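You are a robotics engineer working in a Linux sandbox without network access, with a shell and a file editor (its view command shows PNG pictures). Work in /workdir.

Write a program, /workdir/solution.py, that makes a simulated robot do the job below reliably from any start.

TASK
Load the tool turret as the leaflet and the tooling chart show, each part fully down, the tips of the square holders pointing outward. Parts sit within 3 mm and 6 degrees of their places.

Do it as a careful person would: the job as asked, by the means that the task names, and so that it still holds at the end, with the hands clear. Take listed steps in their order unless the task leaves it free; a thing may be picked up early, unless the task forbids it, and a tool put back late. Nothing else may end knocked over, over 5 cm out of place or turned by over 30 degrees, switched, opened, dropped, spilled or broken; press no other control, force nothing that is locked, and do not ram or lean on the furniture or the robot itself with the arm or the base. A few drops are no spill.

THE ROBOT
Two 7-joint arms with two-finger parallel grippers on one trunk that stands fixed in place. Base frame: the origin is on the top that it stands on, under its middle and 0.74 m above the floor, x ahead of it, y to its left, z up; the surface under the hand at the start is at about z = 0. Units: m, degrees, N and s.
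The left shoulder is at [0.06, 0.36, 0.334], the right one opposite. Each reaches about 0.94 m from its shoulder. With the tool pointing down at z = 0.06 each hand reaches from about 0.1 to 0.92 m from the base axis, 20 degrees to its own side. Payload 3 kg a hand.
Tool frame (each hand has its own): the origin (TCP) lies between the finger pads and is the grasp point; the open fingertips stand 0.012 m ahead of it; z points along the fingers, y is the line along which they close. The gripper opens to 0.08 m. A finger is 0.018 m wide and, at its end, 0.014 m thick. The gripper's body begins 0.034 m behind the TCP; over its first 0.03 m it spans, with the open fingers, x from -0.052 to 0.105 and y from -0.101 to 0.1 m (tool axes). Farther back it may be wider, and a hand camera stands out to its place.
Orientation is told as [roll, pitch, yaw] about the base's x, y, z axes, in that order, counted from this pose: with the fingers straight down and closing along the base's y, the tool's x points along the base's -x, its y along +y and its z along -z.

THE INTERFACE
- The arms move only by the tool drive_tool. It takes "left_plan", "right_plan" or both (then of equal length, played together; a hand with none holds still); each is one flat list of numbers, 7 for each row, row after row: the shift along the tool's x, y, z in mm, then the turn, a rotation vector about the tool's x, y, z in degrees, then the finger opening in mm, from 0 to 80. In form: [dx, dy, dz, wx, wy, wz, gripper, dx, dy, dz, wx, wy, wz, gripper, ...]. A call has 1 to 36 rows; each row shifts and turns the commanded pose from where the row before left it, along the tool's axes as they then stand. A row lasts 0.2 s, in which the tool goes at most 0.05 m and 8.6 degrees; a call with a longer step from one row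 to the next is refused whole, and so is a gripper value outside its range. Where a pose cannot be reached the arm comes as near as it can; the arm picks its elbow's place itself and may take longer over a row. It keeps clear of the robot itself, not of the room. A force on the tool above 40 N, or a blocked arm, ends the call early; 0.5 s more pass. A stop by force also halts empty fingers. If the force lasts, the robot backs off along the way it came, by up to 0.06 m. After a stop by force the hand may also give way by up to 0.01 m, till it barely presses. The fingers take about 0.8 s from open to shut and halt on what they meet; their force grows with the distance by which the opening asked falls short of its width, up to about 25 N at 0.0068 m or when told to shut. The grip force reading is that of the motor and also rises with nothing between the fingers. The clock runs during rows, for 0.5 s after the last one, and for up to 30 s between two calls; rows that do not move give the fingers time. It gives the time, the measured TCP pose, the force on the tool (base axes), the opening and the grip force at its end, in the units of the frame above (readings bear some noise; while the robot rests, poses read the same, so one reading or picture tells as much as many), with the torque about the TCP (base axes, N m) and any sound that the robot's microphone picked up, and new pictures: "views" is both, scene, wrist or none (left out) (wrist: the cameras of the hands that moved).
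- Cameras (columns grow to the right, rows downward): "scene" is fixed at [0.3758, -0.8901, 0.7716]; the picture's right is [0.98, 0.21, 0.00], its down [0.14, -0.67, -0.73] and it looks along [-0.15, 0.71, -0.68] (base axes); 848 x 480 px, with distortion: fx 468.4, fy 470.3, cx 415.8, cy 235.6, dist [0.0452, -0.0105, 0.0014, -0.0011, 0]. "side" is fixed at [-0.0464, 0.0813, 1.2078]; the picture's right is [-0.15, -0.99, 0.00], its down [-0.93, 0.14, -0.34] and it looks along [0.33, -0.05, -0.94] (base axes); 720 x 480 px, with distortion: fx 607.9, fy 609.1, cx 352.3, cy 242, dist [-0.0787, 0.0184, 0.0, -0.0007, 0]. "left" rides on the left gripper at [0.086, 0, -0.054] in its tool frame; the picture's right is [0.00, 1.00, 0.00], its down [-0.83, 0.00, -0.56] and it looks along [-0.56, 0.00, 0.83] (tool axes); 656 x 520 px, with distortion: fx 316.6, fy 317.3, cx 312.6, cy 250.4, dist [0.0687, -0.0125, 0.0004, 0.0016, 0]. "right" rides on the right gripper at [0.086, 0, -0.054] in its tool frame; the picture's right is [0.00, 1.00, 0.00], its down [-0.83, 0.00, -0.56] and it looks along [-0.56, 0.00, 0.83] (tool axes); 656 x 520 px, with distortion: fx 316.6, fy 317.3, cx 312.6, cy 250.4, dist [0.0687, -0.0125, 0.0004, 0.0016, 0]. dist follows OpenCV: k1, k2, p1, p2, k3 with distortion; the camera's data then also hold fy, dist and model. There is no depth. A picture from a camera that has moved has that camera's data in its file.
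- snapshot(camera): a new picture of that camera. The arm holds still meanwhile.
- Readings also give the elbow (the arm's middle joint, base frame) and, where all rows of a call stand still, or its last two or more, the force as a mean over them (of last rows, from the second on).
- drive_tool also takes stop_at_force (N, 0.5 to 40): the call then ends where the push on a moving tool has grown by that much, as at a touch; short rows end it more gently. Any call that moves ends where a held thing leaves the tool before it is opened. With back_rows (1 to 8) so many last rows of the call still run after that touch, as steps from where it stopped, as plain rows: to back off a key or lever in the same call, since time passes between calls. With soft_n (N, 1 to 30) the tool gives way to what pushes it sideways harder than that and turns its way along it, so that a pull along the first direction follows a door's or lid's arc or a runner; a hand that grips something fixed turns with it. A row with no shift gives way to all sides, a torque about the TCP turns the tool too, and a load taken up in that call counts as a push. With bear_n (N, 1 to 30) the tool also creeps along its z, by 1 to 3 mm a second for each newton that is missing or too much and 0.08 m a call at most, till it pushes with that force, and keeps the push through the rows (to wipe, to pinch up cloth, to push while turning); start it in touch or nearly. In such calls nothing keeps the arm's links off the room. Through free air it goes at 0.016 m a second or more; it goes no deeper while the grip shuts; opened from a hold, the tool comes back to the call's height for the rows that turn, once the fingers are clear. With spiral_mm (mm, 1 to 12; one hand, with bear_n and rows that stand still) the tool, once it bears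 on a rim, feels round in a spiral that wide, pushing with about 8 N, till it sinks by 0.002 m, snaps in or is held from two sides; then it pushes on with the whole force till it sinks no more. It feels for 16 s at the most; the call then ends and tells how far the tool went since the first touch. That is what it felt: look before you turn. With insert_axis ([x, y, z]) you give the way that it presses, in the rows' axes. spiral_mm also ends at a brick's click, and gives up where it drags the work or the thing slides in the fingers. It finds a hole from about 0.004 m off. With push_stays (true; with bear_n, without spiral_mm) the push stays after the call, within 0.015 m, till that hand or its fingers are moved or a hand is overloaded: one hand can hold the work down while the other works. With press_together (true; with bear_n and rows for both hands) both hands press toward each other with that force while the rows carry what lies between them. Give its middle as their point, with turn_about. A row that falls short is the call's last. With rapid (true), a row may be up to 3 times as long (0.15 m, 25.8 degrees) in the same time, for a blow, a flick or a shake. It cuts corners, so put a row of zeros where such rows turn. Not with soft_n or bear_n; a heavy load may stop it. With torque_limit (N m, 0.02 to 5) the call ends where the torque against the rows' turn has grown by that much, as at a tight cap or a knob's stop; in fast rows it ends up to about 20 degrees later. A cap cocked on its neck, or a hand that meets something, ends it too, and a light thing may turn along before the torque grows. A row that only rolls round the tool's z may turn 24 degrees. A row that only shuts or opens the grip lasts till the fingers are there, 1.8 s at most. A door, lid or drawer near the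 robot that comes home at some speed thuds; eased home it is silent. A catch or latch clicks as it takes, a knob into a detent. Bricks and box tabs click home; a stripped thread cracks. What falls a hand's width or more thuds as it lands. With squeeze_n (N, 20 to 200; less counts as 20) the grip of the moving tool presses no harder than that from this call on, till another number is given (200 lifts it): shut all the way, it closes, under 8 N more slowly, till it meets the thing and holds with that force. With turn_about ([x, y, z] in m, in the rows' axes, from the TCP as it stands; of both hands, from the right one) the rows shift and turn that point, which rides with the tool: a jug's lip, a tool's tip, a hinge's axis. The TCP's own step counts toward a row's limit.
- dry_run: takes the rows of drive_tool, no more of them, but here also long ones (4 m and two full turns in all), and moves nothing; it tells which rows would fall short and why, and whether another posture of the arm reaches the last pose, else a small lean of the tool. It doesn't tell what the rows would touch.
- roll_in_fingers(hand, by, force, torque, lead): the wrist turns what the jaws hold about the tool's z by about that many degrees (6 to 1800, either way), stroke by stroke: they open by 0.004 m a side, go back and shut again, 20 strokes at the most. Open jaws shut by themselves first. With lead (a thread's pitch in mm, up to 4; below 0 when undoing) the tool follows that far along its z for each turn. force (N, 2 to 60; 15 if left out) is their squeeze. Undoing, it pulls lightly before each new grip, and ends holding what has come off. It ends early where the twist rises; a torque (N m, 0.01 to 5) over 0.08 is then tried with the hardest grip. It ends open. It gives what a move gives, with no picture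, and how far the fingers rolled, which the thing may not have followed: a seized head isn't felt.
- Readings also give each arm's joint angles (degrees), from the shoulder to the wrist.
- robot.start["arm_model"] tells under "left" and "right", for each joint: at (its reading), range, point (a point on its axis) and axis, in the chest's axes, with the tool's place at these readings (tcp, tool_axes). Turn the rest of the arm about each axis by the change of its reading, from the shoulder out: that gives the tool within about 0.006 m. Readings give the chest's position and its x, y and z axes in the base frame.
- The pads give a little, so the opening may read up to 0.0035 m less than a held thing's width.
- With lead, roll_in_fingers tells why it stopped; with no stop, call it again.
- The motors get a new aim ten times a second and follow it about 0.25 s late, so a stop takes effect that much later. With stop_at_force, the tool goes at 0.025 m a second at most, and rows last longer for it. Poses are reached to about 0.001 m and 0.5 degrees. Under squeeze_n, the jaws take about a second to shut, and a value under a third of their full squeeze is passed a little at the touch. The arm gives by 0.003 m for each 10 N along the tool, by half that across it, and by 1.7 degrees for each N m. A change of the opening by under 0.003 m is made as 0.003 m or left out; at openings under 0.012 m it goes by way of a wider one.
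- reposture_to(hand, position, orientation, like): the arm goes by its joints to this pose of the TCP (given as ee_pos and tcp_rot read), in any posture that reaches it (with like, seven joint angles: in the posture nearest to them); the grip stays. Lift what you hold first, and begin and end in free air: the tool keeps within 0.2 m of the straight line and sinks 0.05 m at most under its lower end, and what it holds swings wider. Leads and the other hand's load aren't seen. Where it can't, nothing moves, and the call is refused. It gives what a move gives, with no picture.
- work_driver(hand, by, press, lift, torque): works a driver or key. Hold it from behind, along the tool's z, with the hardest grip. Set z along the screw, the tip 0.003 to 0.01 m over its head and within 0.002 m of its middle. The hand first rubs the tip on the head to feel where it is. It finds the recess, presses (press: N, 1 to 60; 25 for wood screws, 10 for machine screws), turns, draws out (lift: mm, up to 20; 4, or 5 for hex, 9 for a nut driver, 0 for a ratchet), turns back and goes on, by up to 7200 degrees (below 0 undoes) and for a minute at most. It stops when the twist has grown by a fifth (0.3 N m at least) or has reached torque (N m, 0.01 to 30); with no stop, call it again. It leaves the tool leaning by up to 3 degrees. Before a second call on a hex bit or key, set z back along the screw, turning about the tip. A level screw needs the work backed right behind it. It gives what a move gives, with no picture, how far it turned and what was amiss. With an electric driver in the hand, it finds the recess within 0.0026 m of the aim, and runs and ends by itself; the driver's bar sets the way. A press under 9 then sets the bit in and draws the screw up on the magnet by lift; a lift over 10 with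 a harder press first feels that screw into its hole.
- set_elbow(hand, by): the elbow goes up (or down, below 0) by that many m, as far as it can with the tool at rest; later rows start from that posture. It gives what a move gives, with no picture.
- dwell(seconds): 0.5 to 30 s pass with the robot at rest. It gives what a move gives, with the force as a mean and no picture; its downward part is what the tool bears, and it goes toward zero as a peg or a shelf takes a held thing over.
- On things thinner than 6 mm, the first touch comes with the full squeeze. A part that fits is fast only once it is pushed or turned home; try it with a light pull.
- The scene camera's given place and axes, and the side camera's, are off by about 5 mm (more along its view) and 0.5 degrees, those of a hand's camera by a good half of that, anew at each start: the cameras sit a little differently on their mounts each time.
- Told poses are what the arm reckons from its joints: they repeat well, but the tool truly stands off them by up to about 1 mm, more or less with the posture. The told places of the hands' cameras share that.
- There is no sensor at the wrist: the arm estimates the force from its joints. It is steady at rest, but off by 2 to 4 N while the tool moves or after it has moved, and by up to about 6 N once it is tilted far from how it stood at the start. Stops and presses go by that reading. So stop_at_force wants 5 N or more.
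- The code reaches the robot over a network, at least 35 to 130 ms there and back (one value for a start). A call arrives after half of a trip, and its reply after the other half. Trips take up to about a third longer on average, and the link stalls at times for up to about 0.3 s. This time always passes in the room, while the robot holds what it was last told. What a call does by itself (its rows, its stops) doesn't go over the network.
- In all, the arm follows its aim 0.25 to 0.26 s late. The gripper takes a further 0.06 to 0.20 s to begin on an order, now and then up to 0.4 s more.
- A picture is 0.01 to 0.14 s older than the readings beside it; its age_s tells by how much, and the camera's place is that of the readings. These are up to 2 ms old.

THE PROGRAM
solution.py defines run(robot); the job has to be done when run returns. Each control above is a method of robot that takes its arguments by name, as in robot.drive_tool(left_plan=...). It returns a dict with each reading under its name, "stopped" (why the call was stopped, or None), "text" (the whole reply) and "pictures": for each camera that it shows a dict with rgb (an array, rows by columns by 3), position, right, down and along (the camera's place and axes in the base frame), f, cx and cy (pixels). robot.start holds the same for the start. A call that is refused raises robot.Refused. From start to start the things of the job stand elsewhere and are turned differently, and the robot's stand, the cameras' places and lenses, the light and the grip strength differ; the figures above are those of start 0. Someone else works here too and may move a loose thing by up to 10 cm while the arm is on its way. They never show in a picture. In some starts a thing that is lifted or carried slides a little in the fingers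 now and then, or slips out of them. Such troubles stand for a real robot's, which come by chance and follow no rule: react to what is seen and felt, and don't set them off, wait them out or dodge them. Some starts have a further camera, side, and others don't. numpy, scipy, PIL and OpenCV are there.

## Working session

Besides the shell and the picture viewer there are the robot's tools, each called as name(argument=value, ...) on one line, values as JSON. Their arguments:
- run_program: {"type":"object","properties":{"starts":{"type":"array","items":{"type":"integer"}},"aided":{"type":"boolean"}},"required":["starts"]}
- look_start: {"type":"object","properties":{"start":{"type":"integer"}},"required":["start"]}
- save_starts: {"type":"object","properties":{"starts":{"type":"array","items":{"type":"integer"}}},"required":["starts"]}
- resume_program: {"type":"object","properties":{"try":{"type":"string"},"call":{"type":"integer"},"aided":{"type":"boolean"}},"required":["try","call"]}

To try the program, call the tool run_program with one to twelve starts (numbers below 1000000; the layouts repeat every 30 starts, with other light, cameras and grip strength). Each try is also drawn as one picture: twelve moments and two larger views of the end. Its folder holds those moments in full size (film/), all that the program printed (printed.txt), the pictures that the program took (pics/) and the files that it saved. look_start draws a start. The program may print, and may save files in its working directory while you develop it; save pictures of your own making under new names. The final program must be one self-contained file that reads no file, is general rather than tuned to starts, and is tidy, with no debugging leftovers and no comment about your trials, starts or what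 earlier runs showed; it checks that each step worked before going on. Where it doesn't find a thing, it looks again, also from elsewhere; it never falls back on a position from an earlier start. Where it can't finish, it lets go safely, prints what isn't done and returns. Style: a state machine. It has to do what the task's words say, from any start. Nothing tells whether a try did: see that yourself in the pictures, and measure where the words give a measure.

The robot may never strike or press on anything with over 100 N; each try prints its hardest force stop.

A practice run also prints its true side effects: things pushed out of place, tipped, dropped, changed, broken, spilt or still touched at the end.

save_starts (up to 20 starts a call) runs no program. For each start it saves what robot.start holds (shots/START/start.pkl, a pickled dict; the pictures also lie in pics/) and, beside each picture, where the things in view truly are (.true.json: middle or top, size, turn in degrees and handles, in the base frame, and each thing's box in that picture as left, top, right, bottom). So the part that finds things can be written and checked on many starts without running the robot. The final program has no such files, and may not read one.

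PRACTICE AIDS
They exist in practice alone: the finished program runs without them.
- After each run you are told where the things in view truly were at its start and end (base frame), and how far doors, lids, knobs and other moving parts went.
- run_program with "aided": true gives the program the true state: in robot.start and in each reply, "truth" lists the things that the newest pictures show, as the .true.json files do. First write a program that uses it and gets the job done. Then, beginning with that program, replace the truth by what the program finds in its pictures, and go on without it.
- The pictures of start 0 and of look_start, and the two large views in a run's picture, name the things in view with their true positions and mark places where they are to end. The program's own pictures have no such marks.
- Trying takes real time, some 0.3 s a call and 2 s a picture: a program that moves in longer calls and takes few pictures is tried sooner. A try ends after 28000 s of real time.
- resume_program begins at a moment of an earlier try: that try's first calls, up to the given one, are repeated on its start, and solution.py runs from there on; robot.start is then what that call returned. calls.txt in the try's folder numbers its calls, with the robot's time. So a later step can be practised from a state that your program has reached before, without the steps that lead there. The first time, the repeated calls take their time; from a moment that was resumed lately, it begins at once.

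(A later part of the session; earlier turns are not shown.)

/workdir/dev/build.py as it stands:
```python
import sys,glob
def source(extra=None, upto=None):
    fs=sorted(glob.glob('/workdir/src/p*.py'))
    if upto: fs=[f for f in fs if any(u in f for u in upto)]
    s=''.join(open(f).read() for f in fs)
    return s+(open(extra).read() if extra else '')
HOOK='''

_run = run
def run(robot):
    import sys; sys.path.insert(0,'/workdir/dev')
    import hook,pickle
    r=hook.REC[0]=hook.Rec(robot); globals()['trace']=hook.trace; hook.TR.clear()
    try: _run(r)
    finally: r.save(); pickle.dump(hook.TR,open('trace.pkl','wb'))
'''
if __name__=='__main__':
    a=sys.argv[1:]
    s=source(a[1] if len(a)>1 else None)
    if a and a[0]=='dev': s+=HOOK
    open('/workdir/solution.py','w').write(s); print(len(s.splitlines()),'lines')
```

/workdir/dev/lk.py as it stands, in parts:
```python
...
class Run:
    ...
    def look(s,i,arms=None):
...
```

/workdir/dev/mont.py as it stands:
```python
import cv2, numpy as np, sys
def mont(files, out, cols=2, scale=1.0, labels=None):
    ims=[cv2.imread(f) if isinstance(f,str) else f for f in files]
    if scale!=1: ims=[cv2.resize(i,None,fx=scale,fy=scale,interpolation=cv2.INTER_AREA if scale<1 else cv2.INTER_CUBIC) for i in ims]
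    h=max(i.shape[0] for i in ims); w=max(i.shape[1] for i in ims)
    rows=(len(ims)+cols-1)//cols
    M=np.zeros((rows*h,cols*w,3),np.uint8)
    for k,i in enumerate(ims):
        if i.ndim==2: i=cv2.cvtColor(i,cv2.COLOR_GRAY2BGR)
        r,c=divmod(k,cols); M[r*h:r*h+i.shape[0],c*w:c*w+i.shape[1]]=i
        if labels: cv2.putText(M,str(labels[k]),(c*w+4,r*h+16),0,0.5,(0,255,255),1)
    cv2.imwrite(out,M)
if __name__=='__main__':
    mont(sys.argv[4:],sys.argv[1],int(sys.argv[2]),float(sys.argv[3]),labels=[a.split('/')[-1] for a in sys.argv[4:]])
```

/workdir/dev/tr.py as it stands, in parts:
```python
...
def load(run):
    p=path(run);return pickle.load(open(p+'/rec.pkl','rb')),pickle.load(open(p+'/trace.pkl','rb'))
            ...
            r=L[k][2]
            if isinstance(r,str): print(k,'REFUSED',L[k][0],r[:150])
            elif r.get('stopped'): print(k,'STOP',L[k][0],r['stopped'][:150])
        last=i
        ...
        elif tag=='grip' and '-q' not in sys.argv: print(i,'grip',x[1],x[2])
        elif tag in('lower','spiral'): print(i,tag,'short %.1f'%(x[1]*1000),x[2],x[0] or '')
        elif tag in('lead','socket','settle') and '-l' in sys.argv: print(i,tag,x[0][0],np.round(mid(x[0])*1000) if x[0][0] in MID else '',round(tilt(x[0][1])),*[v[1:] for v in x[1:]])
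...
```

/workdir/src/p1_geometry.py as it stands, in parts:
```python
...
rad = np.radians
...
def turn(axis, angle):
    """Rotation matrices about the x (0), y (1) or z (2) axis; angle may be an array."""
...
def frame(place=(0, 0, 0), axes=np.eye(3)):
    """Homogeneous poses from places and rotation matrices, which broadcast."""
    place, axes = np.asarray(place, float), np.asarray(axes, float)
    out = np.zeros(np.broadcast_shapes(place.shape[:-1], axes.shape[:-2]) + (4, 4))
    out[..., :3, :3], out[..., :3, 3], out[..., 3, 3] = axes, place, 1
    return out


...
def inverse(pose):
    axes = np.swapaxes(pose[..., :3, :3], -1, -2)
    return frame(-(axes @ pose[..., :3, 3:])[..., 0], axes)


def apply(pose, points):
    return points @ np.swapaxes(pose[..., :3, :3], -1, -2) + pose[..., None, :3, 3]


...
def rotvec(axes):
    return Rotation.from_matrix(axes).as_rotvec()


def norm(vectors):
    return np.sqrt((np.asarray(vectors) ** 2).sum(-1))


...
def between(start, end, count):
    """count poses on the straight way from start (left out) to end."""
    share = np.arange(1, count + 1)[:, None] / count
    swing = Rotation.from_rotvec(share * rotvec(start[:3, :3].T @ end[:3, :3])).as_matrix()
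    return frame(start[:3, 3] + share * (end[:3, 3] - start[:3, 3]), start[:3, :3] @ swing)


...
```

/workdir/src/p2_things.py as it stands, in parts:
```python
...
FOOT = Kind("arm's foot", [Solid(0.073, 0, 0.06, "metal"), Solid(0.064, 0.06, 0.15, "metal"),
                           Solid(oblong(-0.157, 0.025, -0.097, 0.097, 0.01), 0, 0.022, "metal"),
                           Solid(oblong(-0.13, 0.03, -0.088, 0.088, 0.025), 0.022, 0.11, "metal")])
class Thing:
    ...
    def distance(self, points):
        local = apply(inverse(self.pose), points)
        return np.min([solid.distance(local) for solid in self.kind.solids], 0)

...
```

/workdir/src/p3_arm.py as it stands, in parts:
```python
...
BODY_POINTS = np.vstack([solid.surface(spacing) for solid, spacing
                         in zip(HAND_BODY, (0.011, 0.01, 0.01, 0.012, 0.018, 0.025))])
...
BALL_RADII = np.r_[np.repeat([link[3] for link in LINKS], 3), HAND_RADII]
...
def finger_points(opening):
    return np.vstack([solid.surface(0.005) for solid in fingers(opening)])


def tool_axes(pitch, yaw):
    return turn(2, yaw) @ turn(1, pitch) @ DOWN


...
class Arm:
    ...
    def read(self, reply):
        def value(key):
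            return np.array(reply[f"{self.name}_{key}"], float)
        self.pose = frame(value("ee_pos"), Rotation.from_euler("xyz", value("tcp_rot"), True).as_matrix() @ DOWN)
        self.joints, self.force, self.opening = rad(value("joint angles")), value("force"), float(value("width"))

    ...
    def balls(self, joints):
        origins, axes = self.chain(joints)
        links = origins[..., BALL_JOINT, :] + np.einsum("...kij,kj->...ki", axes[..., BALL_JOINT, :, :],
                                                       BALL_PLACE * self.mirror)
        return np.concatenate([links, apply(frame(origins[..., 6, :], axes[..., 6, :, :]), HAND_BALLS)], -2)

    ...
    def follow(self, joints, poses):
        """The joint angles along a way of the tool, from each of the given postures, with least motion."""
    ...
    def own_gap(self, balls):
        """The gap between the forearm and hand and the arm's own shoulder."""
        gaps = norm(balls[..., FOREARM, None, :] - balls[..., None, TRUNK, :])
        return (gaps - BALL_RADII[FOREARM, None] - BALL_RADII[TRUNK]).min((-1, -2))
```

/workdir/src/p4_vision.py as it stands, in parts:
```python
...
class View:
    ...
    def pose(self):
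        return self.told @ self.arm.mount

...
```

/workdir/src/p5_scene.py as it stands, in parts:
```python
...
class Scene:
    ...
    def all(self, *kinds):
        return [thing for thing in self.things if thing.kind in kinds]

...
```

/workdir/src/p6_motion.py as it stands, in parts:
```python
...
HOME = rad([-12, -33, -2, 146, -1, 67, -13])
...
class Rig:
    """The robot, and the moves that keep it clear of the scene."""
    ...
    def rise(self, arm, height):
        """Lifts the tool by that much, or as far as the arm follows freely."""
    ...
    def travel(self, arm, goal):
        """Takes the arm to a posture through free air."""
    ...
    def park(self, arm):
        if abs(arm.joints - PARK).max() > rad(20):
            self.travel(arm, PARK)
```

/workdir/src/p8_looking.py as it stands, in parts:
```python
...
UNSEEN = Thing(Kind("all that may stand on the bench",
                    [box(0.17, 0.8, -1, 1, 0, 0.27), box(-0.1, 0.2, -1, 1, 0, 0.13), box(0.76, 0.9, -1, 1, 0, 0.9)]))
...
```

View /workdir/view/a.png

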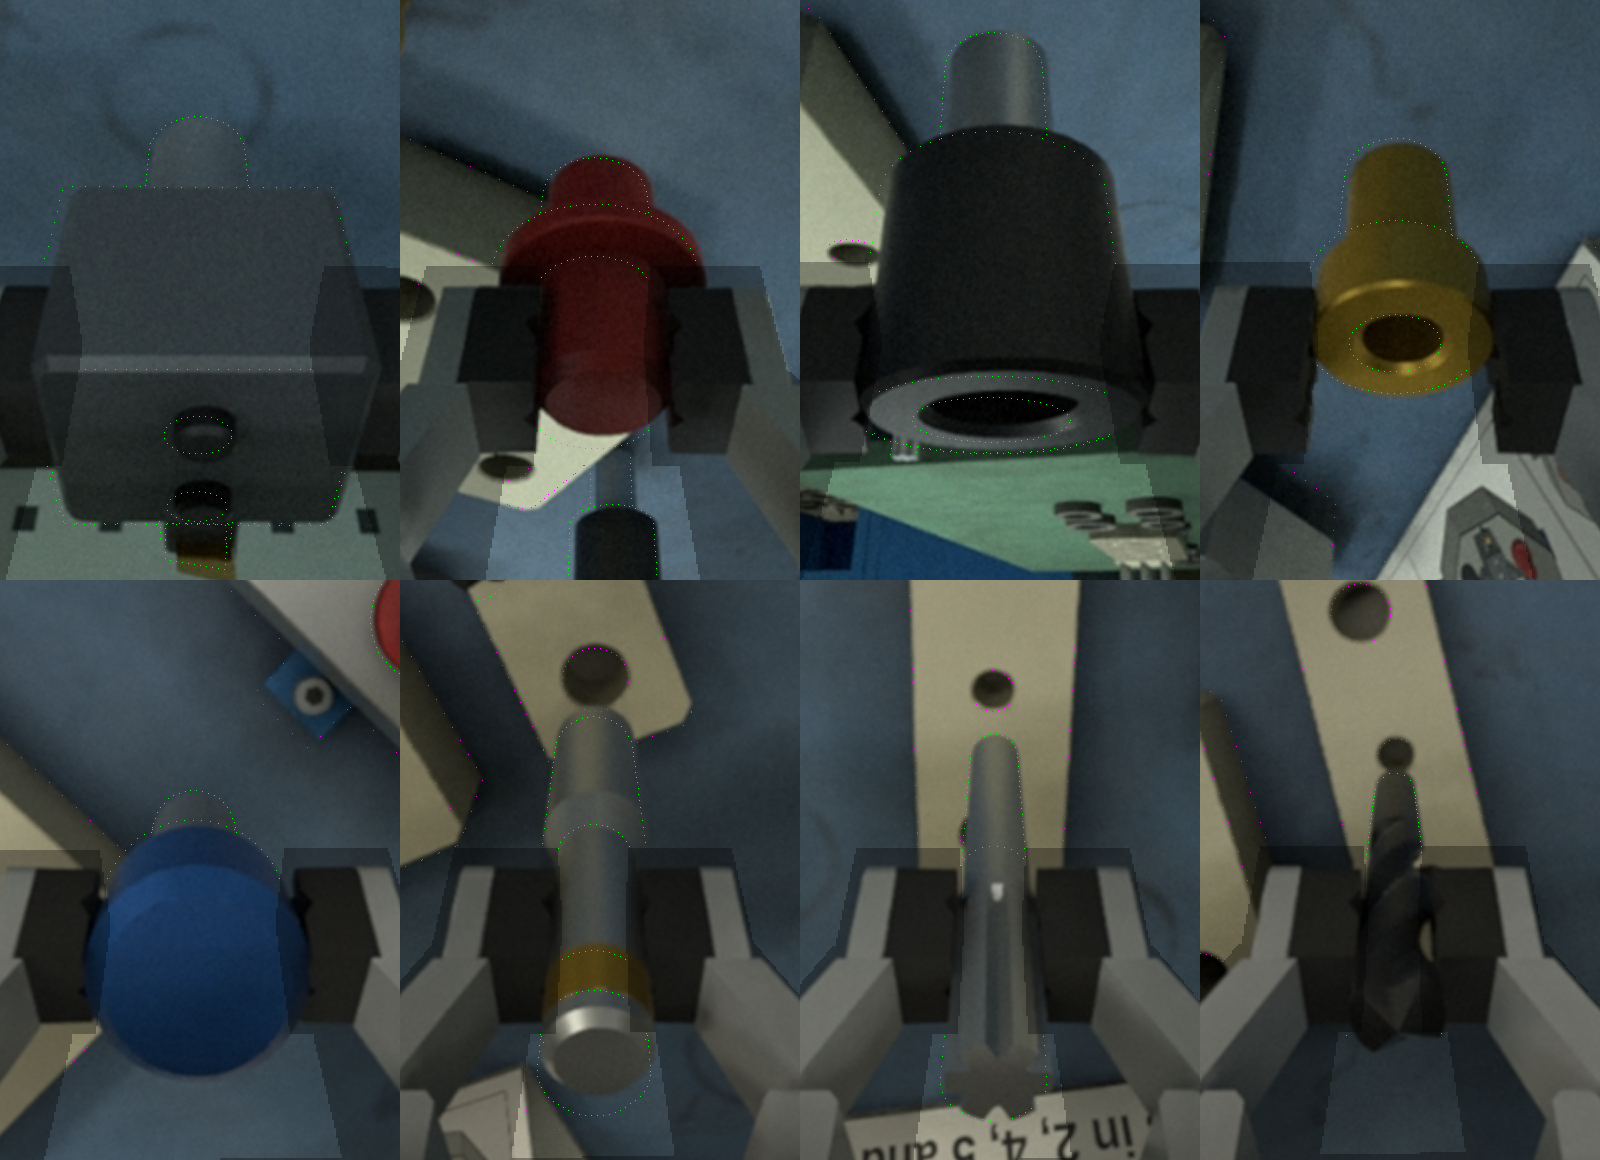

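```bash
cd /workdir/dev && sed -i "s/print(k,'STOP',L\[k\]\[0\],r\['stopped'\]\[:150\])/('changed by as much' in r['stopped'] or 'it sank' in r['stopped']) or print(k,'STOP',r['stopped'][:90])/; s/x\[2\],x\[0\] or '')/x[2],(x[0] or '')[31:50])/; s/print(k,'REFUSED',L\[k\]\[0\],r\[:150\])/'found no way' in r or print(k,'REFUSED',L[k][0],r[:150])/" tr.py && python tr.py 011_start0 -q | cut -c1-150 | head -120
```

```text
54 == PLAN square holder [ 295. -329.   32.] tilt 0 left lean 0 cost 3.0 job 1 q [ 32  64  59  80 -56  68 -92]
75 lower short 33.0 [ 0.6  0.7 -2.6] he force on the too
77 spiral short 1.3 [0.1 0.9 5.5] t sank and bears ag
80 == PLAN square holder [155. 210.  33.] tilt 0 right lean 15 cost 2.8 job 6 q [ 51  23  28 128  -3  20 -39]
102 lower short 8.6 [ 0.9 -0.6 -3.6]  the force on the t
104 spiral short 0.3 [-0.3 -1.9  3.6] it sank and bears a
107 == PLAN red stopper [387. 255.  22.] tilt 0 right lean 0 cost 1.8 job 3 q [  53   42   11   91   -9   48 -116]
123 lower short 0.1 [ 2.3 -5.1  5.7] 
126 == PLAN red stopper [ 122. -160.   22.] tilt 0 left lean 15 cost 2.5 job 8 q [ 50  21  30 131   8  35  71]
148 lower short 0.6 [-1.1 -0.1  0.8] the force on the to
151 == PLAN round holder [ 463. -156.   34.] tilt 0 left lean 0 cost 1.4 job 2 q [ 48  33   5 103  -4  44  18]
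168 lower short -0.4 [ 0.2 -1.1 -2.6] 
171 == PLAN round holder [475. 374.  34.] tilt 0 left lean 0 cost 1.4 job 4 q [ -1   1  -1 154   0  26 -81]
189 lower short -0.3 [-0.7  0.   2. ] 
192 == PLAN round holder [187.  91.  34.] tilt 0 right lean 0 cost 1.9 job 5 q [ 73   7   2 144   0  30 -89]
213 lower short -0.8 [ 0.3 -1.9  2.9] 
216 == PLAN round holder [ 339. -484.   34.] tilt 0 right lean 30 cost 2.5 job 7 q [-29  -1   7 152  -4  59  -4]
223 == PLAN round holder [ 339. -484.   34.] tilt 0 right lean 15 cost 2.6 job 7 q [ -37  -12   12  163   11   43 -170]
243 lower short 0.0 [ 0.3 -0.6  1.2] 
246 == PLAN sleeve [420. 178.  19.] tilt 0 left lean 0 cost 2.0 job 2 q [ 29   1  -2 156   0  23 -94]
266 lower short 0.1 [-1.2  1.3  0. ] the force on the to
269 == PLAN sleeve [  67. -235.   19.] tilt 0 left lean 30 cost 4.6 job 5 q [ 49  30  40 133  19  -1 -59]
274 --RECOVER cpu 73 real 479
275 --REVIEW cpu 73 real 480
321 == PLAN sleeve [  67. -235.   19.] tilt 0 left lean 30 cost 4.7 job 5 q [ 52  29  38 133  27  -2 -61]
331 --RECOVER cpu 81 real 550
332 --REVIEW cpu 81 real 552
371 == PLAN sleeve [  67. -235.   19.] tilt 0 left lean 30 cost 4.8 job 5 q [ 56  28  35 133  29  -4 -59]
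381 --RECOVER cpu 90 real 614
382 --REVIEW cpu 90 real 615
421 == PLAN sleeve [  67. -235.   19.] tilt 0 left lean 30 cost 5.2 job 5 q [  20   53   65  125 -103   30   61]
451 lower short -0.3 [-0.1 -0.9 -0.9] he force on the too
454 == PLAN sleeve [542. 481.  19.] tilt 0 left lean 0 cost 1.4 job 5 q [ -20   13    6  138   -3   29 -104]
472 lower short 0.8 [-2.1  2.2  6. ] 
475 == PLAN stock stop [ 217. -473.   34.] tilt 0 right lean 45 cost 4.3 job 7 q [ -54   -8    9  163   12   69 -175]
502 lower short 24.3 [ 0.8 -0.8 -4.5] the force on the to
504 spiral short 5.6 [ 3.2 -0.1 -3.1] it sank and bears a
504 --RECOVER cpu 106 real 797
514 lower short 3.0 [ 0.7 -0.7 -3.7] the force on the to
517 == PLAN stock stop [ 417. -242.   34.] tilt 0 right lean 15 cost 1.4 job 7 q [  15    0    2  151    7   44 -167]
535 lower short 2.8 [-0.4  0.1 -0.5]  the force on the t
538 --RECOVER cpu 108 real 836
539 --REVIEW cpu 108 real 837
548 == PLAN boring bar [331. 443.  50.] tilt 0 left lean 30 cost 2.2 job 4 q [-20  -8   0 156   7  61   7]
565 lower short -0.8 [ 1.6 -0.4  0.5] 
568 == PLAN reamer [ 315. -399.   49.] tilt 0 left lean 15 cost 2.3 job 5 q [ 39  68  54  63 -44  58 -34]
596 lower short 16.5 [ 1.2 -1.  -0.6] the force on the to
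596 --RECOVER cpu 117 real 902
605 lower short 0.3 [0.2 0.1 0.6] the force on the to
608 --REVIEW cpu 118 real 917
617 == PLAN square holder [242.   4.  56.] tilt 0 right lean 0 cost 4.0 job 1 q [ 64  -4  -2 154   0  30  63]
634 lower short 28.9 [ 0.7 -2.9 -6.3] the force on the to
636 spiral short -0.2 [ 2.3 -2.3 -0.1] it sank and bears a
639 == PLAN sleeve [280. -57.  85.] tilt 0 left lean 0 cost 1.9 job None q [ 53   1   9 142   0  37  50]
660 lower short 1.0 [-1.4  1.2  0. ] he force on the too
663 == PLAN round holder [280. -57.  58.] tilt 0 left lean 0 cost 1.4 job 2 q [ 55   4   7 143  -1  33   3]
681 lower short -0.5 [ 1.1 -0.1 -1.9] 
684 == PLAN sleeve [521. 480.  19.] tilt 0 left lean 0 cost 1.6 job 2 q [ -6  11  -8 142   3  27 -32]
704 lower short 0.2 [0.1 0.9 5.4] 
707 == PLAN boring bar [401. -62. 108.] tilt 0 left lean 0 cost 0.9 job 4 q [ 28   9  23 127  -5  44  28]
713 confirm boring bar [0.62 0.89 0.33] moved [ 3.1 -1.3  0. ] err[ 6.2 -2.2 -2. ] tilt 0.0/0
724 lower short 3.7 [ 0.3 -2.9 -2.8] the force on the to
726 spiral short 1.9 [-0.6 -2.1 15.2] 
728 --RECOVER cpu 128 real 1075
729 --REVIEW cpu 128 real 1076
738 == PLAN reamer [ 315. -400.   49.] tilt 0 left lean 15 cost 2.5 job 5 q [ 42  63  46  67 -38  52 -21]
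774 lower short 17.1 [ 0.5 -0.3  0.3] the force on the to
777 --REVIEW cpu 134 real 1138
788 == PLAN square holder [242.   6.  56.] tilt 0 right lean 15 cost 4.4 job 1 q [ 87  -5 -25 156 -37  27 -84]
792 == PLAN square holder [410.  74.  56.] tilt 0 left lean 45 cost 4.7 job 6 q [ -1  12  28 137  45  58  39]
798 == PLAN round holder [279. -56.  58.] tilt 0 left lean 0 cost 1.8 job None q [ 52   4  10 143  -1  33 -11]
802 == PLAN sleeve [427.   5.  85.] tilt 0 left lean 0 cost 1.7 job None q [ 36   7   8 135  -1  39 -30]
805 == PLAN round holder [426.   5.  58.] tilt 0 right lean 0 cost 2.2 job 5 q [ 33  10  11 134  -3  36 -58]
811 == PLAN sleeve [279. -56.  85.] tilt 0 left lean 0 cost 1.9 job 2 q [ 51   0  11 143   0  37  29]
817 == PLAN reamer [ 315. -398.   49.] tilt 0 left lean 15 cost 2.3 job 5 q [ 43  68  49  59 -35  62 -54]
828 --RECOVER cpu 144 real 1197
829 --REVIEW cpu 144 real 1197
838 == PLAN square holder [242.   4.  56.] tilt 0 right lean 0 cost 4.1 job 1 q [ 62  -4   0 154   0  30  62]
856 lower short 0.8 [-1.7 -5.5  0.7] 
859 == PLAN red stopper [341. -83.  58.] tilt 0 left lean 30 cost 3.6 job 3 q [ 44  25  21 111 -26  73 -20]
883 lower short 0.3 [-3.4  1.6  6.2] 
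886 == PLAN boring bar [400. -62. 108.] tilt 0 left lean 0 cost 0.9 job 4 q [ 36   9  16 128  -3  44 -51]
893 confirm boring bar [0.65 0.81 0.28] moved [-0.6 -2.8 -0. ] err[-0.6 -6.3 -2. ] tilt 0.0/0
904 lower short 18.7 [ 1.3 -1.3 -2.9] the force on the to
906 spiral short 1.1 [-0.1 -3.5  6.4] t sank and bears ag
909 --RECOVER cpu 153 real 1315
910 --REVIEW cpu 153 real 1316
919 == PLAN reamer [ 315. -398.   49.] tilt 0 left lean 15 cost 2.5 job 5 q [ 43  68  49  59 -35  62 -54]
931 --RECOVER cpu 159 real 1350
932 --REVIEW cpu 159 real 1351
943 == PLAN square holder [242.   4.  56.] tilt 0 right lean 0 cost 4.3 job 1 q [ 62  -4   0 154   0  30  62]
960 lower short 29.7 [ 2.8 -0.5 -4.1] the force on the to
962 spiral short 0.4 [-0.4 -3.   2.5] it sank and bears a
965 == PLAN sleeve [279. -56.  85.] tilt 0 left lean 0 cost 1.9 job None q [ 53   1   9 142   0  37  29]
986 lower short 0.8 [ 0.7 -1.2  0.2] he force on the too
989 == PLAN round holder [279. -57.  58.] tilt 0 left lean 0 cost 1.5 job 2 q [ 52   4  10 143  -1  33 -58]
1007 lower short -0.4 [-0.7 -0.1 -3. ] the force on the to
1010 == PLAN sleeve [427.   3.  85.] tilt 0 left lean 0 cost 1.9 job 2 q [ 38   7   6 134  -1  39 -30]
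1027 lower short -0.1 [-2.6  0.7  4.3] 
1030 == PLAN sleeve [500. 480.  19.] tilt 0 left lean 0 cost 2.0 job 5 q [-11   8  -4 146   1  26  13]
1049 lower short 0.3 [-1.   0.6  3.5] 
1052 == PLAN boring bar [401. -62. 108.] tilt 0 left lean 0 cost 0.9 job 4 q [ 34   9  17 127  -4  44  69]
1058 confirm boring bar [0.02 0.62 0.28] moved [-6.9 -2.1  0. ] err[-5.  -0.3 -2. ] tilt 0.0/0
1069 lower short 5.2 [-0.9 -0.9 -3. ] the force on the to
1071 spiral short 4.0 [-0.9 -2.2 -0.1] 
1071 --RECOVER cpu 173 real 1546
1091 lower short 3.5 [-0.5 -0.4 -0.6] he force on the too
1094 == PLAN boring bar [543. 481.  46.] tilt 0 left lean 0 cost 0.9 job 4 q [-13  10  -1 138   0  33  -1]
1100 confirm boring bar [0.68 0.9  0.29] moved [1.9 0.2 0. ] err[ 2.8  1.1 -0. ] tilt 0.0/0
1114 lower short 18.7 [-1.5 -1.6 -4.2] the force on the to
1116 spiral short 2.1 [-1.7 -0.6 -1.2] t sank and bears ag
1119 --RECOVER cpu 178 real 1619
1120 --REVIEW cpu 178 real 1620
1129 == PLAN reamer [ 315. -398.   49.] tilt 0 left lean 15 cost 2.5 job 5 q [ 43  68  49  59 -35  62 -54]
1141 --RECOVER cpu 183 real 1646
1142 --REVIEW cpu 183 real 1646
1151 == PLAN square holder [242.   4.  56.] tilt 0 right lean 0 cost 3.8 job 1 q [  57   -4    5  154    1   30 -118]
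1168 lower short 30.1 [ 1.2  0.1 -3.1] the force on the to
1170 spiral short -1.2 [ 0.  -3.  -1.9] it sank and bears a
1173 == PLAN sleeve [280. -57.  85.] tilt 0 left lean 0 cost 1.9 job 2 q [ 53   1   9 142   0  37  16]
```

```bash
cd /workdir/dev && python tr.py 011_start0 54 80 -r -c | cut -c1-150; python tr.py 011_start0 568 620 -r -c | cut -c1-150; python - <<'E'
from tr import *
L,T=load('011_start0')
for i in list(range(270,276))+list(range(583,610)):
    n,kw,r,*_=L[i]
    if n=='snapshot': continue
    print(i,n,len(kw.get('left_plan',[]))//7,r if isinstance(r,str) else (np.round(np.array(r['left_ee_pos'])*1000,1),r['left_width'],r['text'][:200].split('\n')[0]))
E
```

```text
54 confirm boring bar [0.66 0.87 0.45] moved [ 0.2 -0.1  0. ] err[-0.6  0.2  0. ] tilt 0.0/0
54 confirm twist drill [0.26 0.72 0.72] moved [ 0.2 -0.3  0. ] err[-0.6  0.5 -0. ] tilt 0.0/0
54 confirm reamer [0.52 0.86 0.65] moved [-0.1 -0.   0. ] err[ 0.1  1.  -0. ] tilt 0.0/0
54 confirm round holder [0.54 0.84 0.58] moved [ 0.2 -0.8  0. ] err[0.4 0.8 0. ] tilt 0.0/0
54 confirm round holder [0.57 0.8  0.73] moved [ 0.4 -0.   0. ] err[-0.4  0.5  0. ] tilt 0.0/0
54 confirm round holder [0.57 0.77 0.65] moved [ 0.1 -0.1  0. ] err[0.1 1.1 0. ] tilt 0.0/0
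54 confirm round holder [0.52 0.78 0.69] moved [-0.  -0.2  0. ] err[-0.3  0.6  0. ] tilt 0.0/0
54 confirm square holder [0.72 0.84 0.63] moved [ 0.  -0.2  0. ] err[-0.5  0.5 -0.5] tilt 0.0/0
54 confirm square holder [0.55 0.77 0.55] moved [-0.  -0.3  0. ] err[-0.1  0.5 -0.5] tilt 0.0/0
54 confirm stock stop [0.73 0.92 0.58] moved [ 0.1 -0.3  0. ] err[-0.   1.6  0. ] tilt 0.0/0
54 confirm red stopper [0.93 0.93 0.7 ] moved [0.3 0.2 0. ] err[0.8 1.4 0. ] tilt 0.0/0
54 confirm red stopper [0.92 0.92 0.75] moved [ 0.2 -0.4  0. ] err[0.1 0.2 0. ] tilt 0.0/0
54 confirm sleeve [0.9  0.9  0.74] moved [0.5 0.3 0. ] err[0.9 1.7 0. ] tilt 0.0/0
54 confirm sleeve [0.84 0.84 0.76] moved [ 0.3 -0.5  0. ] err[-0. -0.  0.] tilt 0.0/0
54 == PLAN square holder [ 295. -329.   32.] tilt 0 left lean 0 cost 3.0 job 1 q [ 32  64  59  80 -56  68 -92]
59 confirm square holder [0.87 0.9  0.57] moved [-0.2 -1.2  0. ] err[-0.6 -0.6 -0.5] tilt 0.0/0
62 confirm square holder [0.6  0.65 0.37] moved [-0.  -0.2  0. ] err[-0.6 -0.7 -0.5] tilt 0.0/0
63 grip 0.04 0.0399
65 measure [0.44 0.73 0.37] d [-0.7  0.1  0.4] rot 2.1 err[-1.3  0.5 -0.3] tilt 1.6/0
70 register [ 0.7  0.1 -0.5] 0.63
70 measure [-0.06  0.61  0.31] d [-0.7 -0.   1.1] rot 0.8 err[ 0.  -0.5  1.3] tilt 0.8/2
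73 register [ 0.2  0.2 -0.2] 0.48
73 measure [-0.15  0.63  0.33] d [-2.9  0.   0.7] rot 0.8 err[-2.1 -0.   1.6] tilt 0.8/3
75 lower short 33.0 [ 0.6  0.7 -2.6] he force on the too
77 spiral short 1.3 [0.1 0.9 5.5] t sank and bears ag
80 register [ 0.3 -0.2 -0.1] 0.73
80 confirm square holder [0.08 0.93 0.34] moved [-1.7  0.1  0. ] err[-0.5  0.8 -0.5] tilt 0.0/0
80 == PLAN square holder [155. 210.  33.] tilt 0 right lean 15 cost 2.8 job 6 q [ 51  23  28 128  -3  20 -39]
calls 1198 cpu 192 real 1723
568 register [-0.5 -0.1  0.1] 0.83
568 confirm boring bar [0.48 0.88 0.44] moved [ 1.3 -0.2 -0. ] err[ 1.7  1.  -2. ] tilt 0.0/0
568 == PLAN reamer [ 315. -399.   49.] tilt 0 left lean 15 cost 2.3 job 5 q [ 39  68  54  63 -44  58 -34]
575 grip 0.013 0.0128
577 measure [0.54 0.97 0.21] d [-4.5 -8.1 -0.9] rot 10.2 err[-4.2 -6.5 -0.6] tilt 10.2/1
580 register [-0.2 -1.3 -0.4] 0.71
580 measure [0.37 0.96 0.34] d [5.  2.9 0.6] rot 9.0 err[7.1 4.5 1. ] tilt 8.9/0
582 register [-0.1 -1.3 -0. ] 0.75
582 measure [0.57 0.99 0.32] d [-12.6 -12.8 -15.4] rot 18.3 err[ -7.8  -6.8 -13.9] tilt 18.2/9
584 register [-0.5 -1.3 -0.5] 0.78
584 measure [0.51 0.97 0.43] d [3.6 3.6 0.8] rot 11.3 err[-6.6 -5.6 -8. ] tilt 11.4/9
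586 register [-0.1 -1.4 -0.6] 0.73
586 measure [0.53 0.99 0.41] d [ -8.4  -8.4 -10.4] rot 6.3 err[-14.  -12.6 -20. ] tilt 6.2/2
589 measure [0.52 0.98 0.34] d [ 3.5 11.9  7. ] rot 9.0 err[ -2.4  -8.8 -11. ] tilt 9.0/4
591 measure [0.62 0.96 0.23] d [5.6 9.3 7.1] rot 4.8 err[ 2.1  2.9 -5.3] tilt 4.9/5
594 measure [0.79 0.98 0.31] d [-3.7 -6.2 -1.7] rot 9.5 err[ -7.9 -12.7 -14.7] tilt 9.3/5
596 lower short 16.5 [ 1.2 -1.  -0.6] the force on the to
596 --RECOVER cpu 117 real 902
598 measure [0.45 0.97 0.39] d [3.6 6.  2.7] rot 5.6 err[-4.6 -7.8 -8.7] tilt 5.6/5
600 measure [0.54 0.96 0.19] d [ 0.7  1.2 11.5] rot 29.8 err[-4.3 -6.3  1. ] tilt 29.7/1
603 measure [0.62 0.98 0.55] d [3.8 6.3 9.8] rot 3.7 err[-0.6 -1.2  0.1] tilt 3.9/1
605 lower short 0.3 [0.2 0.1 0.6] the force on the to
608 --REVIEW cpu 118 real 917
617 confirm holder stand [0.93 0.93 0.9 ] moved [-0.4 -0.2 -0. ] 
617 confirm tool stand [0.89 0.91 0.91] moved [-0.2  0.6  0. ] err[0.2 1.  0. ] tilt 0.0/0
617 confirm square holder [0.32 0.83 0.59] moved [0.2 3.7 0. ] err[ 0.8  4.3 -0.5] tilt 0.0/0
617 confirm square holder [0.48 0.92 0.57] moved [-0.5  3.  -0. ] err[-0.9  2.5 -0.5] tilt 0.0/0
617 confirm red stopper [0.95 0.95 0.76] moved [ 0.6  2.6 -0. ] err[ 0.6  2.8 -0. ] tilt 0.0/0
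617 confirm round holder [0.36 0.9  0.51] moved [0.1 3.3 0. ] err[-0.2  3.7 -0. ] tilt 0.0/0
617 confirm round holder [0.31 0.97 0.69] moved [0.9 1.3 0. ] err[ 1.3  2.6 -0. ] tilt 0.0/0
617 confirm round holder [0.52 0.92 0.49] moved [-0.2  3.1  0. ] err[ 0.3  3.  -0. ] tilt 0.0/0
617 confirm round holder [0.25 0.9  0.59] moved [-0.1 -0.6  0. ] err[ 0.1 -0.5 -0. ] tilt 0.0/0
617 confirm sleeve [0.94 0.94 0.72] moved [0.5 3.7 0. ] err[ 0.3  4.  -0. ] tilt 0.0/0
617 confirm sleeve [0.93 0.93 0.66] moved [0.8 3.9 0. ] err[ 1.3  3.7 -0. ] tilt 0.0/0
617 confirm boring bar [0.26 0.69 0.46] moved [-0.4 -2.4  0. ] err[ 1.2 -1.4 -2. ] tilt 0.0/0
617 == PLAN square holder [242.   4.  56.] tilt 0 right lean 0 cost 4.0 job 1 q [ 64  -4  -2 154   0  30  63]
calls 1198 cpu 192 real 1723
270 drive_tool 1 (array([280.3, -60.8, 185.4]), 0.0433, 'clock: 437.3')
271 reposture_to 0 (array([  69.6, -231.2,  118.4]), 0.0433, 'clock: 439.1')
273 drive_tool 1 (array([  69.8, -230.9,  119.4]), 0.0433, 'clock: 440.1')
274 drive_tool 16 (array([  69.6, -230.5,   85.2]), 0.0433, 'clock: 442.2')
275 drive_tool 4 (array([  69.9, -230.5,  203.6]), 0.0433, 'clock: 443.6')
583 reposture_to 0 (array([441. ,  14.1, 215.3]), 0.0128, 'clock: 898.8')
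585 reposture_to 0 (array([432.6,   5.9, 217.1]), 0.0128, 'clock: 900.3')
587 reposture_to 0 (array([432.6,   6.5, 277.7]), 0.0128, 'clock: 901.8')
588 reposture_to 0 (array([ 322.3, -375.1,  166.2]), 0.0128, 'clock: 904.4')
590 reposture_to 0 (array([ 319.5, -392.9,  161.4]), 0.0128, 'clock: 906.0')
592 drive_tool 1 (array([ 318.7, -393.3,  160.9]), 0.0128, 'clock: 907.0')
593 drive_tool 8 (array([ 318.8, -393. ,  122.8]), 0.0128, 'clock: 909.2')
595 drive_tool 5 (array([ 326.9, -381.2,  123. ]), 0.0128, 'clock: 911.0')
596 drive_tool 17 (array([ 326.6, -381.7,  101.1]), 0.0128, 'clock: 913.8')
597 drive_tool 4 (array([ 326.5, -381.9,  220.2]), 0.0128, 'clock: 915.1')
599 reposture_to 0 (array([ 320.5, -390.3,  158.6]), 0.0128, 'clock: 916.8')
601 drive_tool 1 (array([ 320.4, -390.3,  158.3]), 0.0128, 'clock: 917.7')
602 drive_tool 8 (array([ 322.1, -390.6,  120.4]), 0.0128, 'clock: 919.9')
604 drive_tool 4 (array([ 317.9, -395.3,  111.3]), 0.0128, 'clock: 921.5')
605 drive_tool 17 (array([ 317.8, -395.4,   73.3]), 0.0128, 'clock: 925.5')
606 drive_tool 1 (array([ 317.8, -395.4,   73.1]), 0.0287, 'clock: 926.5')
607 drive_tool 6 (array([ 316.9, -395.1,  148.4]), 0.0287, 'clock: 928.2')
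609 reposture_to 0 (array([585.9,  31.9, 296.5]), 0.0287, 'clock: 931.3')
```

```bash
cd /workdir/dev && python - <<'E'
from lk import *
r=Run('011_start0');L=r.L
print(L[274][2]['text'][:900])
for i in (274,331,381):
    v,sc,arm=r.look(max(k for k in r.snaps if k<i))
    for a in sc.arms: a.read(L[i][2])
    other=sc.arms[1];B=other.balls(other.joints)
    pts=apply(arm.pose,BODY_POINTS);print(i,arm.pose[:3,3],'foot gap',[t.distance(pts).min() for t in sc.all(FOOT)],'balls',(norm(pts[:,None]-B)-BALL_RADII).min(), (norm(arm.balls(arm.joints)[:,None]-B)-BALL_RADII-BALL_RADII[:,None]).min(),np.degrees(arm.joints))
import collections
print(collections.Counter(l[2][:60] for l in L if isinstance(l[2],str)), sum(l[0]=='reposture_to' for l in L))
for run in ('011_start0','011_start2'):
  L=TRM.load(run)[0];prev=L[0][2]
  for i,l in enumerate(L):
    if isinstance(l[2],str):
        h=l[1]['hand'];print(i,np.round(prev[h+'_joint angles']).astype(int),'->',np.round(l[1]['like']).astype(int),np.round(prev[h+'_ee_pos'],2),np.round(l[1]['position'],2),L[i+1][0])
    elif l[0]!='snapshot': prev=l[2]
E
```

```text
clock: 442.2
left_ee_pos: [0.0696, -0.2305, 0.0852]
left_tcp_rot: [0.2, -30.2, -118.3]
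left_force: [0.3, -0.7, -0.7]
left_wrist_torque: [0.13, 0.2, 0.0]
left_width: 0.0433
left_finger_force: 0.1
left_joint angles: [51.4, 34.8, 37.3, 132.5, 16.5, -6.3, -56.0]
left_elbow: [0.1671, 0.146, 0.5559]
left hand out of reach, approached as far as the arm can: row 8 (row 8: the arm would meet the robot's body; short by 0.005 m and 0.0 degrees)
right_ee_pos: [0.2265, -0.7156, 0.4217]
right_tcp_rot: [-0.1, -0.2, -51.9]
right_force: [1.9, -2.3, 1.1]
right_wrist_torque: [0.29, 0.0, 0.11]
right_width: 0.0547
right_finger_force: 0.1
right_joint angles: [-64.6, -30.3, -0.3, 135.3, -0.2, 74.8, -12.9]
right_elbow: [0.0219, -0.2799, 0.648]
left joints allow a turn about the tool's z of: [0.0, 0.0]
chest position: [-0.0001, 0.0, 0.334]
chest axes: [[1.0, 0.0, 0.0], [0.0, 1.0, 0.0], [0.0, 0.0, 1.0]]
274 [ 0.07 -0.23  0.09] foot gap [np.float64(0.37606548720399136), np.float64(0.03641003533518114)] balls 0.042538507209069314 0.043755419815542484 [ 51.4  34.8  37.3 132.5  16.5  -6.3 -56. ]
331 [ 0.07 -0.23  0.07] foot gap [np.float64(0.37191532123492754), np.float64(0.02968482070762168)] balls 0.04346201177961235 0.04374221390381797 [ 56.8  35.9  34.1 131.6  25.1  -9.9 -57.7]
381 [ 0.07 -0.23  0.09] foot gap [np.float64(0.37550445186127557), np.float64(0.03483613742713448)] balls 0.04105301981090414 0.04160263720780891 [ 58.2  33.2  33.2 132.1  25.6  -8.9 -54.3]
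Counter({'it found no way there; nothing moved': 1}) 405
57 [ 36  34  34 110 -18  57 -24] -> [ 32  64  59  80 -56  68 -92] [ 0.28 -0.17  0.12] [ 0.28 -0.33  0.13] drive_tool
151 [-24   0  12 154 -60   3 -39] -> [ -41    2   35  152 -145  -28 -112] [ 0.51 -0.39  0.16] [ 0.34 -0.29  0.15] reposture_to
153 [-17 -12  12 159 -20  10 -72] -> [-29  -5  23 155 -82  -9 -93] [ 0.51 -0.39  0.22] [ 0.49 -0.29  0.2 ] drive_tool
155 [ -23   -6   20  160  -60  -10 -113] -> [ -41    2   35  152 -145  -28 -112] [ 0.49 -0.29  0.2 ] [ 0.34 -0.29  0.15] reposture_to
156 [ -23   -6   20  160  -60  -10 -113] -> [ -51  -11   46  140 -128  -25  -39] [ 0.49 -0.29  0.2 ] [ 0.49 -0.28  0.26] drive_tool
158 [  51  -28  -53  160  -62   11 -118] -> [ -41    2   35  152 -145  -28 -112] [ 0.49 -0.28  0.26] [ 0.34 -0.29  0.15] reposture_to
```

```bash
cd /workdir/dev && cat > x_keep.py <<'E'

import re
def run(robot):
    rig=Rig(robot);np.set_printoptions(precision=3,suppress=True,linewidth=200)
    for arm in rig.arms: rig.rise(arm,max(0.34-arm.pose[2,3],0.001))
    rig.scene.things.append(UNSEEN);rig.park(rig.arms[1]);arm=rig.arms[0];rig.travel(arm,HOME+rad([30,0,0,0,0,0,0]));rig.scene.things.remove(UNSEEN)
    def probe(tag,start,end):
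        mid=between(arm.pose,start,8);way=np.concatenate([arm.pose[None],mid,between(start,end,27)])
        steps=inverse(way[:-1])@way[1:]
        rows=np.c_[steps[:,:3,3]*1000,np.degrees(rotvec(steps[:,:3,:3])),np.full(35,40)]
        r=robot.dry_run(left_plan=rows.ravel().tolist());t=r['text']
        m=re.search(r'row (\d+): ([^;]*);',t)
        if not m: print(tag,t[:150]);return
        k=int(m.group(1));fine=np.concatenate([between(arm.pose,start,40),way[9:k+1]]) if k>8 else between(arm.pose,way[k],30)
        q=arm.follow(arm.joints,fine)[-1];o=rig.arms[1];B=o.balls(o.joints);pts=apply(way[k],np.vstack([BODY_POINTS,finger_points(0.04)]))
        print(tag,k,m.group(2)[-22:],way[k][:3,3],'feet/mast',np.array([t.distance(pts).min() for t in rig.scene.things]),'other %.3f own %.3f'%((norm(pts[:,None]-B)-BALL_RADII).min(),arm.own_gap(arm.balls(q))),np.round(np.degrees(q)).astype(int))
    for z in (0.05,0.12,0.25):
        for yaw in (-90,0,-135): probe(f'other z{z} yaw{yaw}',frame((0.2,-0.16,z),tool_axes(0,rad(yaw))),frame((0.09,-0.3,z),tool_axes(0,rad(yaw))))
    for yaw in (-90,-118,-60): probe(f'down yaw{yaw}',frame((0.07,-0.2305,0.2),tool_axes(rad(-30),rad(yaw))),frame((0.07,-0.2305,0.02),tool_axes(rad(-30),rad(yaw))))
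    for z in (0.05,0.15):
        for yaw in (-90,0,60): probe(f'mast z{z} yaw{yaw}',frame((0.26,-0.05,z),tool_axes(0,rad(yaw))),frame((0.05,-0.03,z),tool_axes(0,rad(yaw))))
    for z in (0.05,0.15):
        for yaw in (-60,0,60): probe(f'own z{z} yaw{yaw}',frame((0.33,0.3,z),tool_axes(rad(25),0)@turn(2,rad(yaw))),frame((0.12,0.33,z),tool_axes(rad(35),0)@turn(2,rad(yaw))))
    for yaw in (0,45,90,160): probe(f'wrist yaw{yaw}',frame((0.5,0.3,0.15),tool_axes(0,0)@turn(2,rad(yaw))),frame((0.5,0.3,0.15),tool_axes(rad(100),0)@turn(2,rad(yaw))))
    for yaw in (0,45,90,160): probe(f'wrist- yaw{yaw}',frame((0.5,0.3,0.15),tool_axes(0,0)@turn(2,rad(yaw))),frame((0.55,0.3,0.15),tool_axes(rad(-100),0)@turn(2,rad(yaw))))
E
cd .. && python dev/build.py final dev/x_keep.py
```

```text
1830 lines
```

run_program(starts=[0], aided=true)

```text
start 0: the program ran to its end; ended at 9 s after 37 calls; force stops 0; side effects: none; picture: runs/012_start0/film.png
truly, at the start (base frame, m): round tool holder middle [0.475, 0.374, 0.034], turned 93.0 degrees; round tool holder middle [0.187, 0.09, 0.034], turned -27.0 degrees; round tool holder middle [0.339, -0.485, 0.034], turned -4.0 degrees; round tool holder middle [0.463, -0.157, 0.034], turned -68.0 degrees; square tool holder middle [0.155, 0.21, 0.033], turned -62.0 degrees; square tool holder middle [0.295, -0.329, 0.033], turned -10.0 degrees; blanking stopper middle [0.386, 0.254, 0.022], turned 129.0 degrees; blanking stopper middle [0.122, -0.16, 0.022], turned -76.0 degrees; reducing sleeve middle [0.419, 0.176, 0.019], turned 107.0 degrees; reducing sleeve middle [0.067, -0.235, 0.019], turned -113.0 degrees; twist drill middle [0.279, 0.426, 0.062], turned -74.0 degrees; reamer middle [0.315, -0.4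, 0.049], turned -90.0 degrees; boring bar middle [0.332, 0.441, 0.05], turned -74.0 degrees; stock stop middle [0.217, -0.474, 0.034], turned 35.0 degrees; leaflet middle [0.609, 0.12, 0.133], turned -84.0 degrees; tooling chart middle [0.644, -0.378, 0.133], turned -88.0 degrees
truly, at the end (base frame, m): round tool holder middle [0.475, 0.374, 0.034], turned 93.0 degrees; round tool holder middle [0.187, 0.09, 0.034], turned -27.0 degrees; round tool holder middle [0.339, -0.485, 0.034], turned -4.0 degrees; round tool holder middle [0.463, -0.157, 0.034], turned -68.0 degrees; square tool holder middle [0.155, 0.21, 0.033], turned -62.0 degrees; square tool holder middle [0.295, -0.329, 0.033], turned -10.0 degrees; blanking stopper middle [0.386, 0.254, 0.022], turned 129.0 degrees; blanking stopper middle [0.122, -0.16, 0.022], turned -76.0 degrees; reducing sleeve middle [0.419, 0.176, 0.019], turned 107.0 degrees; reducing sleeve middle [0.067, -0.235, 0.019], turned -113.0 degrees; twist drill middle [0.279, 0.426, 0.062], turned -74.0 degrees; reamer middle [0.315, -0.4, 0.049], turned -90.0 degrees; boring bar middle [0.332, 0.441, 0.05], turned -74.0 degrees; stock stop middle [0.217, -0.474, 0.034], turned 35.0 degrees; leaflet middle [0.609, 0.12, 0.133], turned -84.0 degrees; holder stand middle [0.299, 0.282, 0.019], turned -90.0 degrees
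 135  -6   2  43]
mast z0.05 yaw-90 27  meet the robot's body [ 0.112 -0.036  0.05 ] feet/mast [-0.014  0.196  0.183] other 0.215 own 0.137 [ 64  15  14 154 -19  12   6]
mast z0.05 yaw0 31  meet the robot's body [ 0.081 -0.033  0.05 ] feet/mast [-0.014  0.201  0.135] other 0.165 own 0.131 [ 60  16  20 155 -27  12 107]
mast z0.05 yaw60 23  meet the robot's body [ 0.143 -0.039  0.05 ] feet/mast [-0.014  0.24   0.129] other 0.164 own 0.136 [ 48  18  24 152 -31  14 161]
mast z0.15 yaw-90 30  meet the robot's body [ 0.089 -0.034  0.15 ] feet/mast [-0.015  0.221  0.203] other 0.189 own 0.144 [ 56  -6  31 157   7  28  -9]
mast z0.15 yaw0 35  meet the robot's body [ 0.05 -0.03  0.15] feet/mast [-0.012  0.211  0.157] other 0.143 own 0.142 [ 44  -9  51 158  15  29  81]
mast z0.15 yaw60 25  meet the robot's body [ 0.128 -0.037  0.15 ] feet/mast [0.017 0.252 0.167] other 0.162 own 0.146 [ 25  -7  58 155  13  29 131]
own z0.05 yaw-60 23  meet the robot's body [0.213 0.317 0.05 ] feet/mast [0.18  0.022 0.485] other 0.526 own 0.032 [  4   0   9 177  12  34  61]
own z0.05 yaw0 24  meet the robot's body [0.206 0.318 0.05 ] feet/mast [0.18  0.025 0.479] other 0.521 own 0.027 [ 14  -1  -1 178  12  34   1]
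own z0.05 yaw60 26  meet the robot's body [0.19 0.32 0.05] feet/mast [0.217 0.031 0.521] other 0.532 own 0.036 [ 24  -2 -11 180  11  34 -58]
own z0.15 yaw-60 25  meet the robot's body [0.198 0.319 0.15 ] feet/mast [0.219 0.044 0.501] other 0.500 own 0.017 [  4 -35   9 180  11  67  62]
own z0.15 yaw0 25  meet the robot's body [0.198 0.319 0.15 ] feet/mast [0.192 0.06  0.491] other 0.503 own 0.024 [ 12 -35  -2 180   5  66   7]
own z0.15 yaw60 25  meet the robot's body [0.198 0.319 0.15 ] feet/mast [0.242 0.051 0.533] other 0.519 own 0.041 [ 19 -36 -13 180  -2  66 -48]
wrist yaw0 every row is in reach
wrist yaw45 every row is in reach
wrist yaw90 every row is in reach
wrist yaw160 every row is in reach
wrist- yaw0 26 (1 is at the shoulder) [0.533 0.3   0.15 ] feet/mast [0.298 0.25  0.563] other 0.548 own 0.141 [   2    5    8  154 -168   46  175]
wrist- yaw45 26 (1 is at the shoulder) [0.533 0.3   0.15 ] feet/mast [0.28  0.25  0.561] other 0.557 own 0.141 [   2    5    7  154 -168   46  130]
wrist- yaw90 26 (1 is at the shoulder) [0.533 0.3   0.15 ] feet/mast [0.276 0.23  0.582] other 0.592 own 0.141 [  -5    5   14  154 -168   46   84]
wrist- yaw160 26 (1 is at the shoulder) [0.533 0.3   0.15 ] feet/mast [0.298 0.246 0.575] other 0.544 own 0.101 [ 76  67 -61 158   2 -71 -97]
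```

```bash
cd /workdir && head -13 runs/012_start0/printed.txt
```

```text
other z0.05 yaw-90 20 uld meet the other arm [ 0.151 -0.222  0.05 ] feet/mast [0.077 0.382 0.027] other 0.050 own 0.202 [ 61  35  19 117 -22  31   6]
other z0.05 yaw0 18  meet the robot's body [ 0.159 -0.212  0.05 ] feet/mast [0.074 0.376 0.022] other 0.026 own 0.198 [ 56  35  23 118 -26  31  98]
other z0.05 yaw-135 20 uld meet the other arm [ 0.151 -0.222  0.05 ] feet/mast [0.103 0.404 0.043] other 0.053 own 0.203 [ 63  35  17 117 -19  31 -41]
other z0.12 yaw-90 18 uld meet the other arm [ 0.159 -0.212  0.12 ] feet/mast [0.1   0.38  0.058] other 0.035 own 0.200 [ 56  26  24 120 -17  37   2]
other z0.12 yaw0 18 uld meet the other arm [ 0.159 -0.212  0.12 ] feet/mast [0.089 0.382 0.028] other 0.005 own 0.198 [ 48  28  32 120 -23  38  96]
other z0.12 yaw-135 18 uld meet the other arm [ 0.159 -0.212  0.12 ] feet/mast [0.104 0.401 0.06 ] other 0.035 own 0.201 [ 60  25  20 121 -14  37 -45]
other z0.25 yaw-90 16 uld meet the other arm [ 0.167 -0.201  0.25 ] feet/mast [0.178 0.416 0.135] other 0.020 own 0.206 [ 50  11  30 119  -7  52  -6]
other z0.25 yaw0 11 uld meet the other arm [ 0.188 -0.176  0.25 ] feet/mast [0.171 0.385 0.152] other 0.009 own 0.200 [ 32   9  46 124  -8  51  82]
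other z0.25 yaw-135 17 uld meet the other arm [ 0.163 -0.207  0.25 ] feet/mast [0.153 0.43  0.14 ] other 0.014 own 0.208 [ 58  11  23 118  -5  52 -52]
down yaw-90 every row is in reach
down yaw-118 26  meet the robot's body [ 0.07  -0.231  0.08 ] feet/mast [0.075 0.376 0.026] other 0.042 own 0.224 [ 63  33  32 126  64  -1 -96]
down yaw-60 15  meet the robot's body [ 0.07  -0.231  0.153] feet/mast [0.086 0.385 0.037] other 0.041 own 0.185 [-44 -25 135 135  -6   2  43]
mast z0.05 yaw-90 27  meet the robot's body [ 0.112 -0.036  0.05 ] feet/mast [-0.014  0.196  0.183] other 0.215 own 0.137 [ 64  15  14 154 -19  12   6]
```

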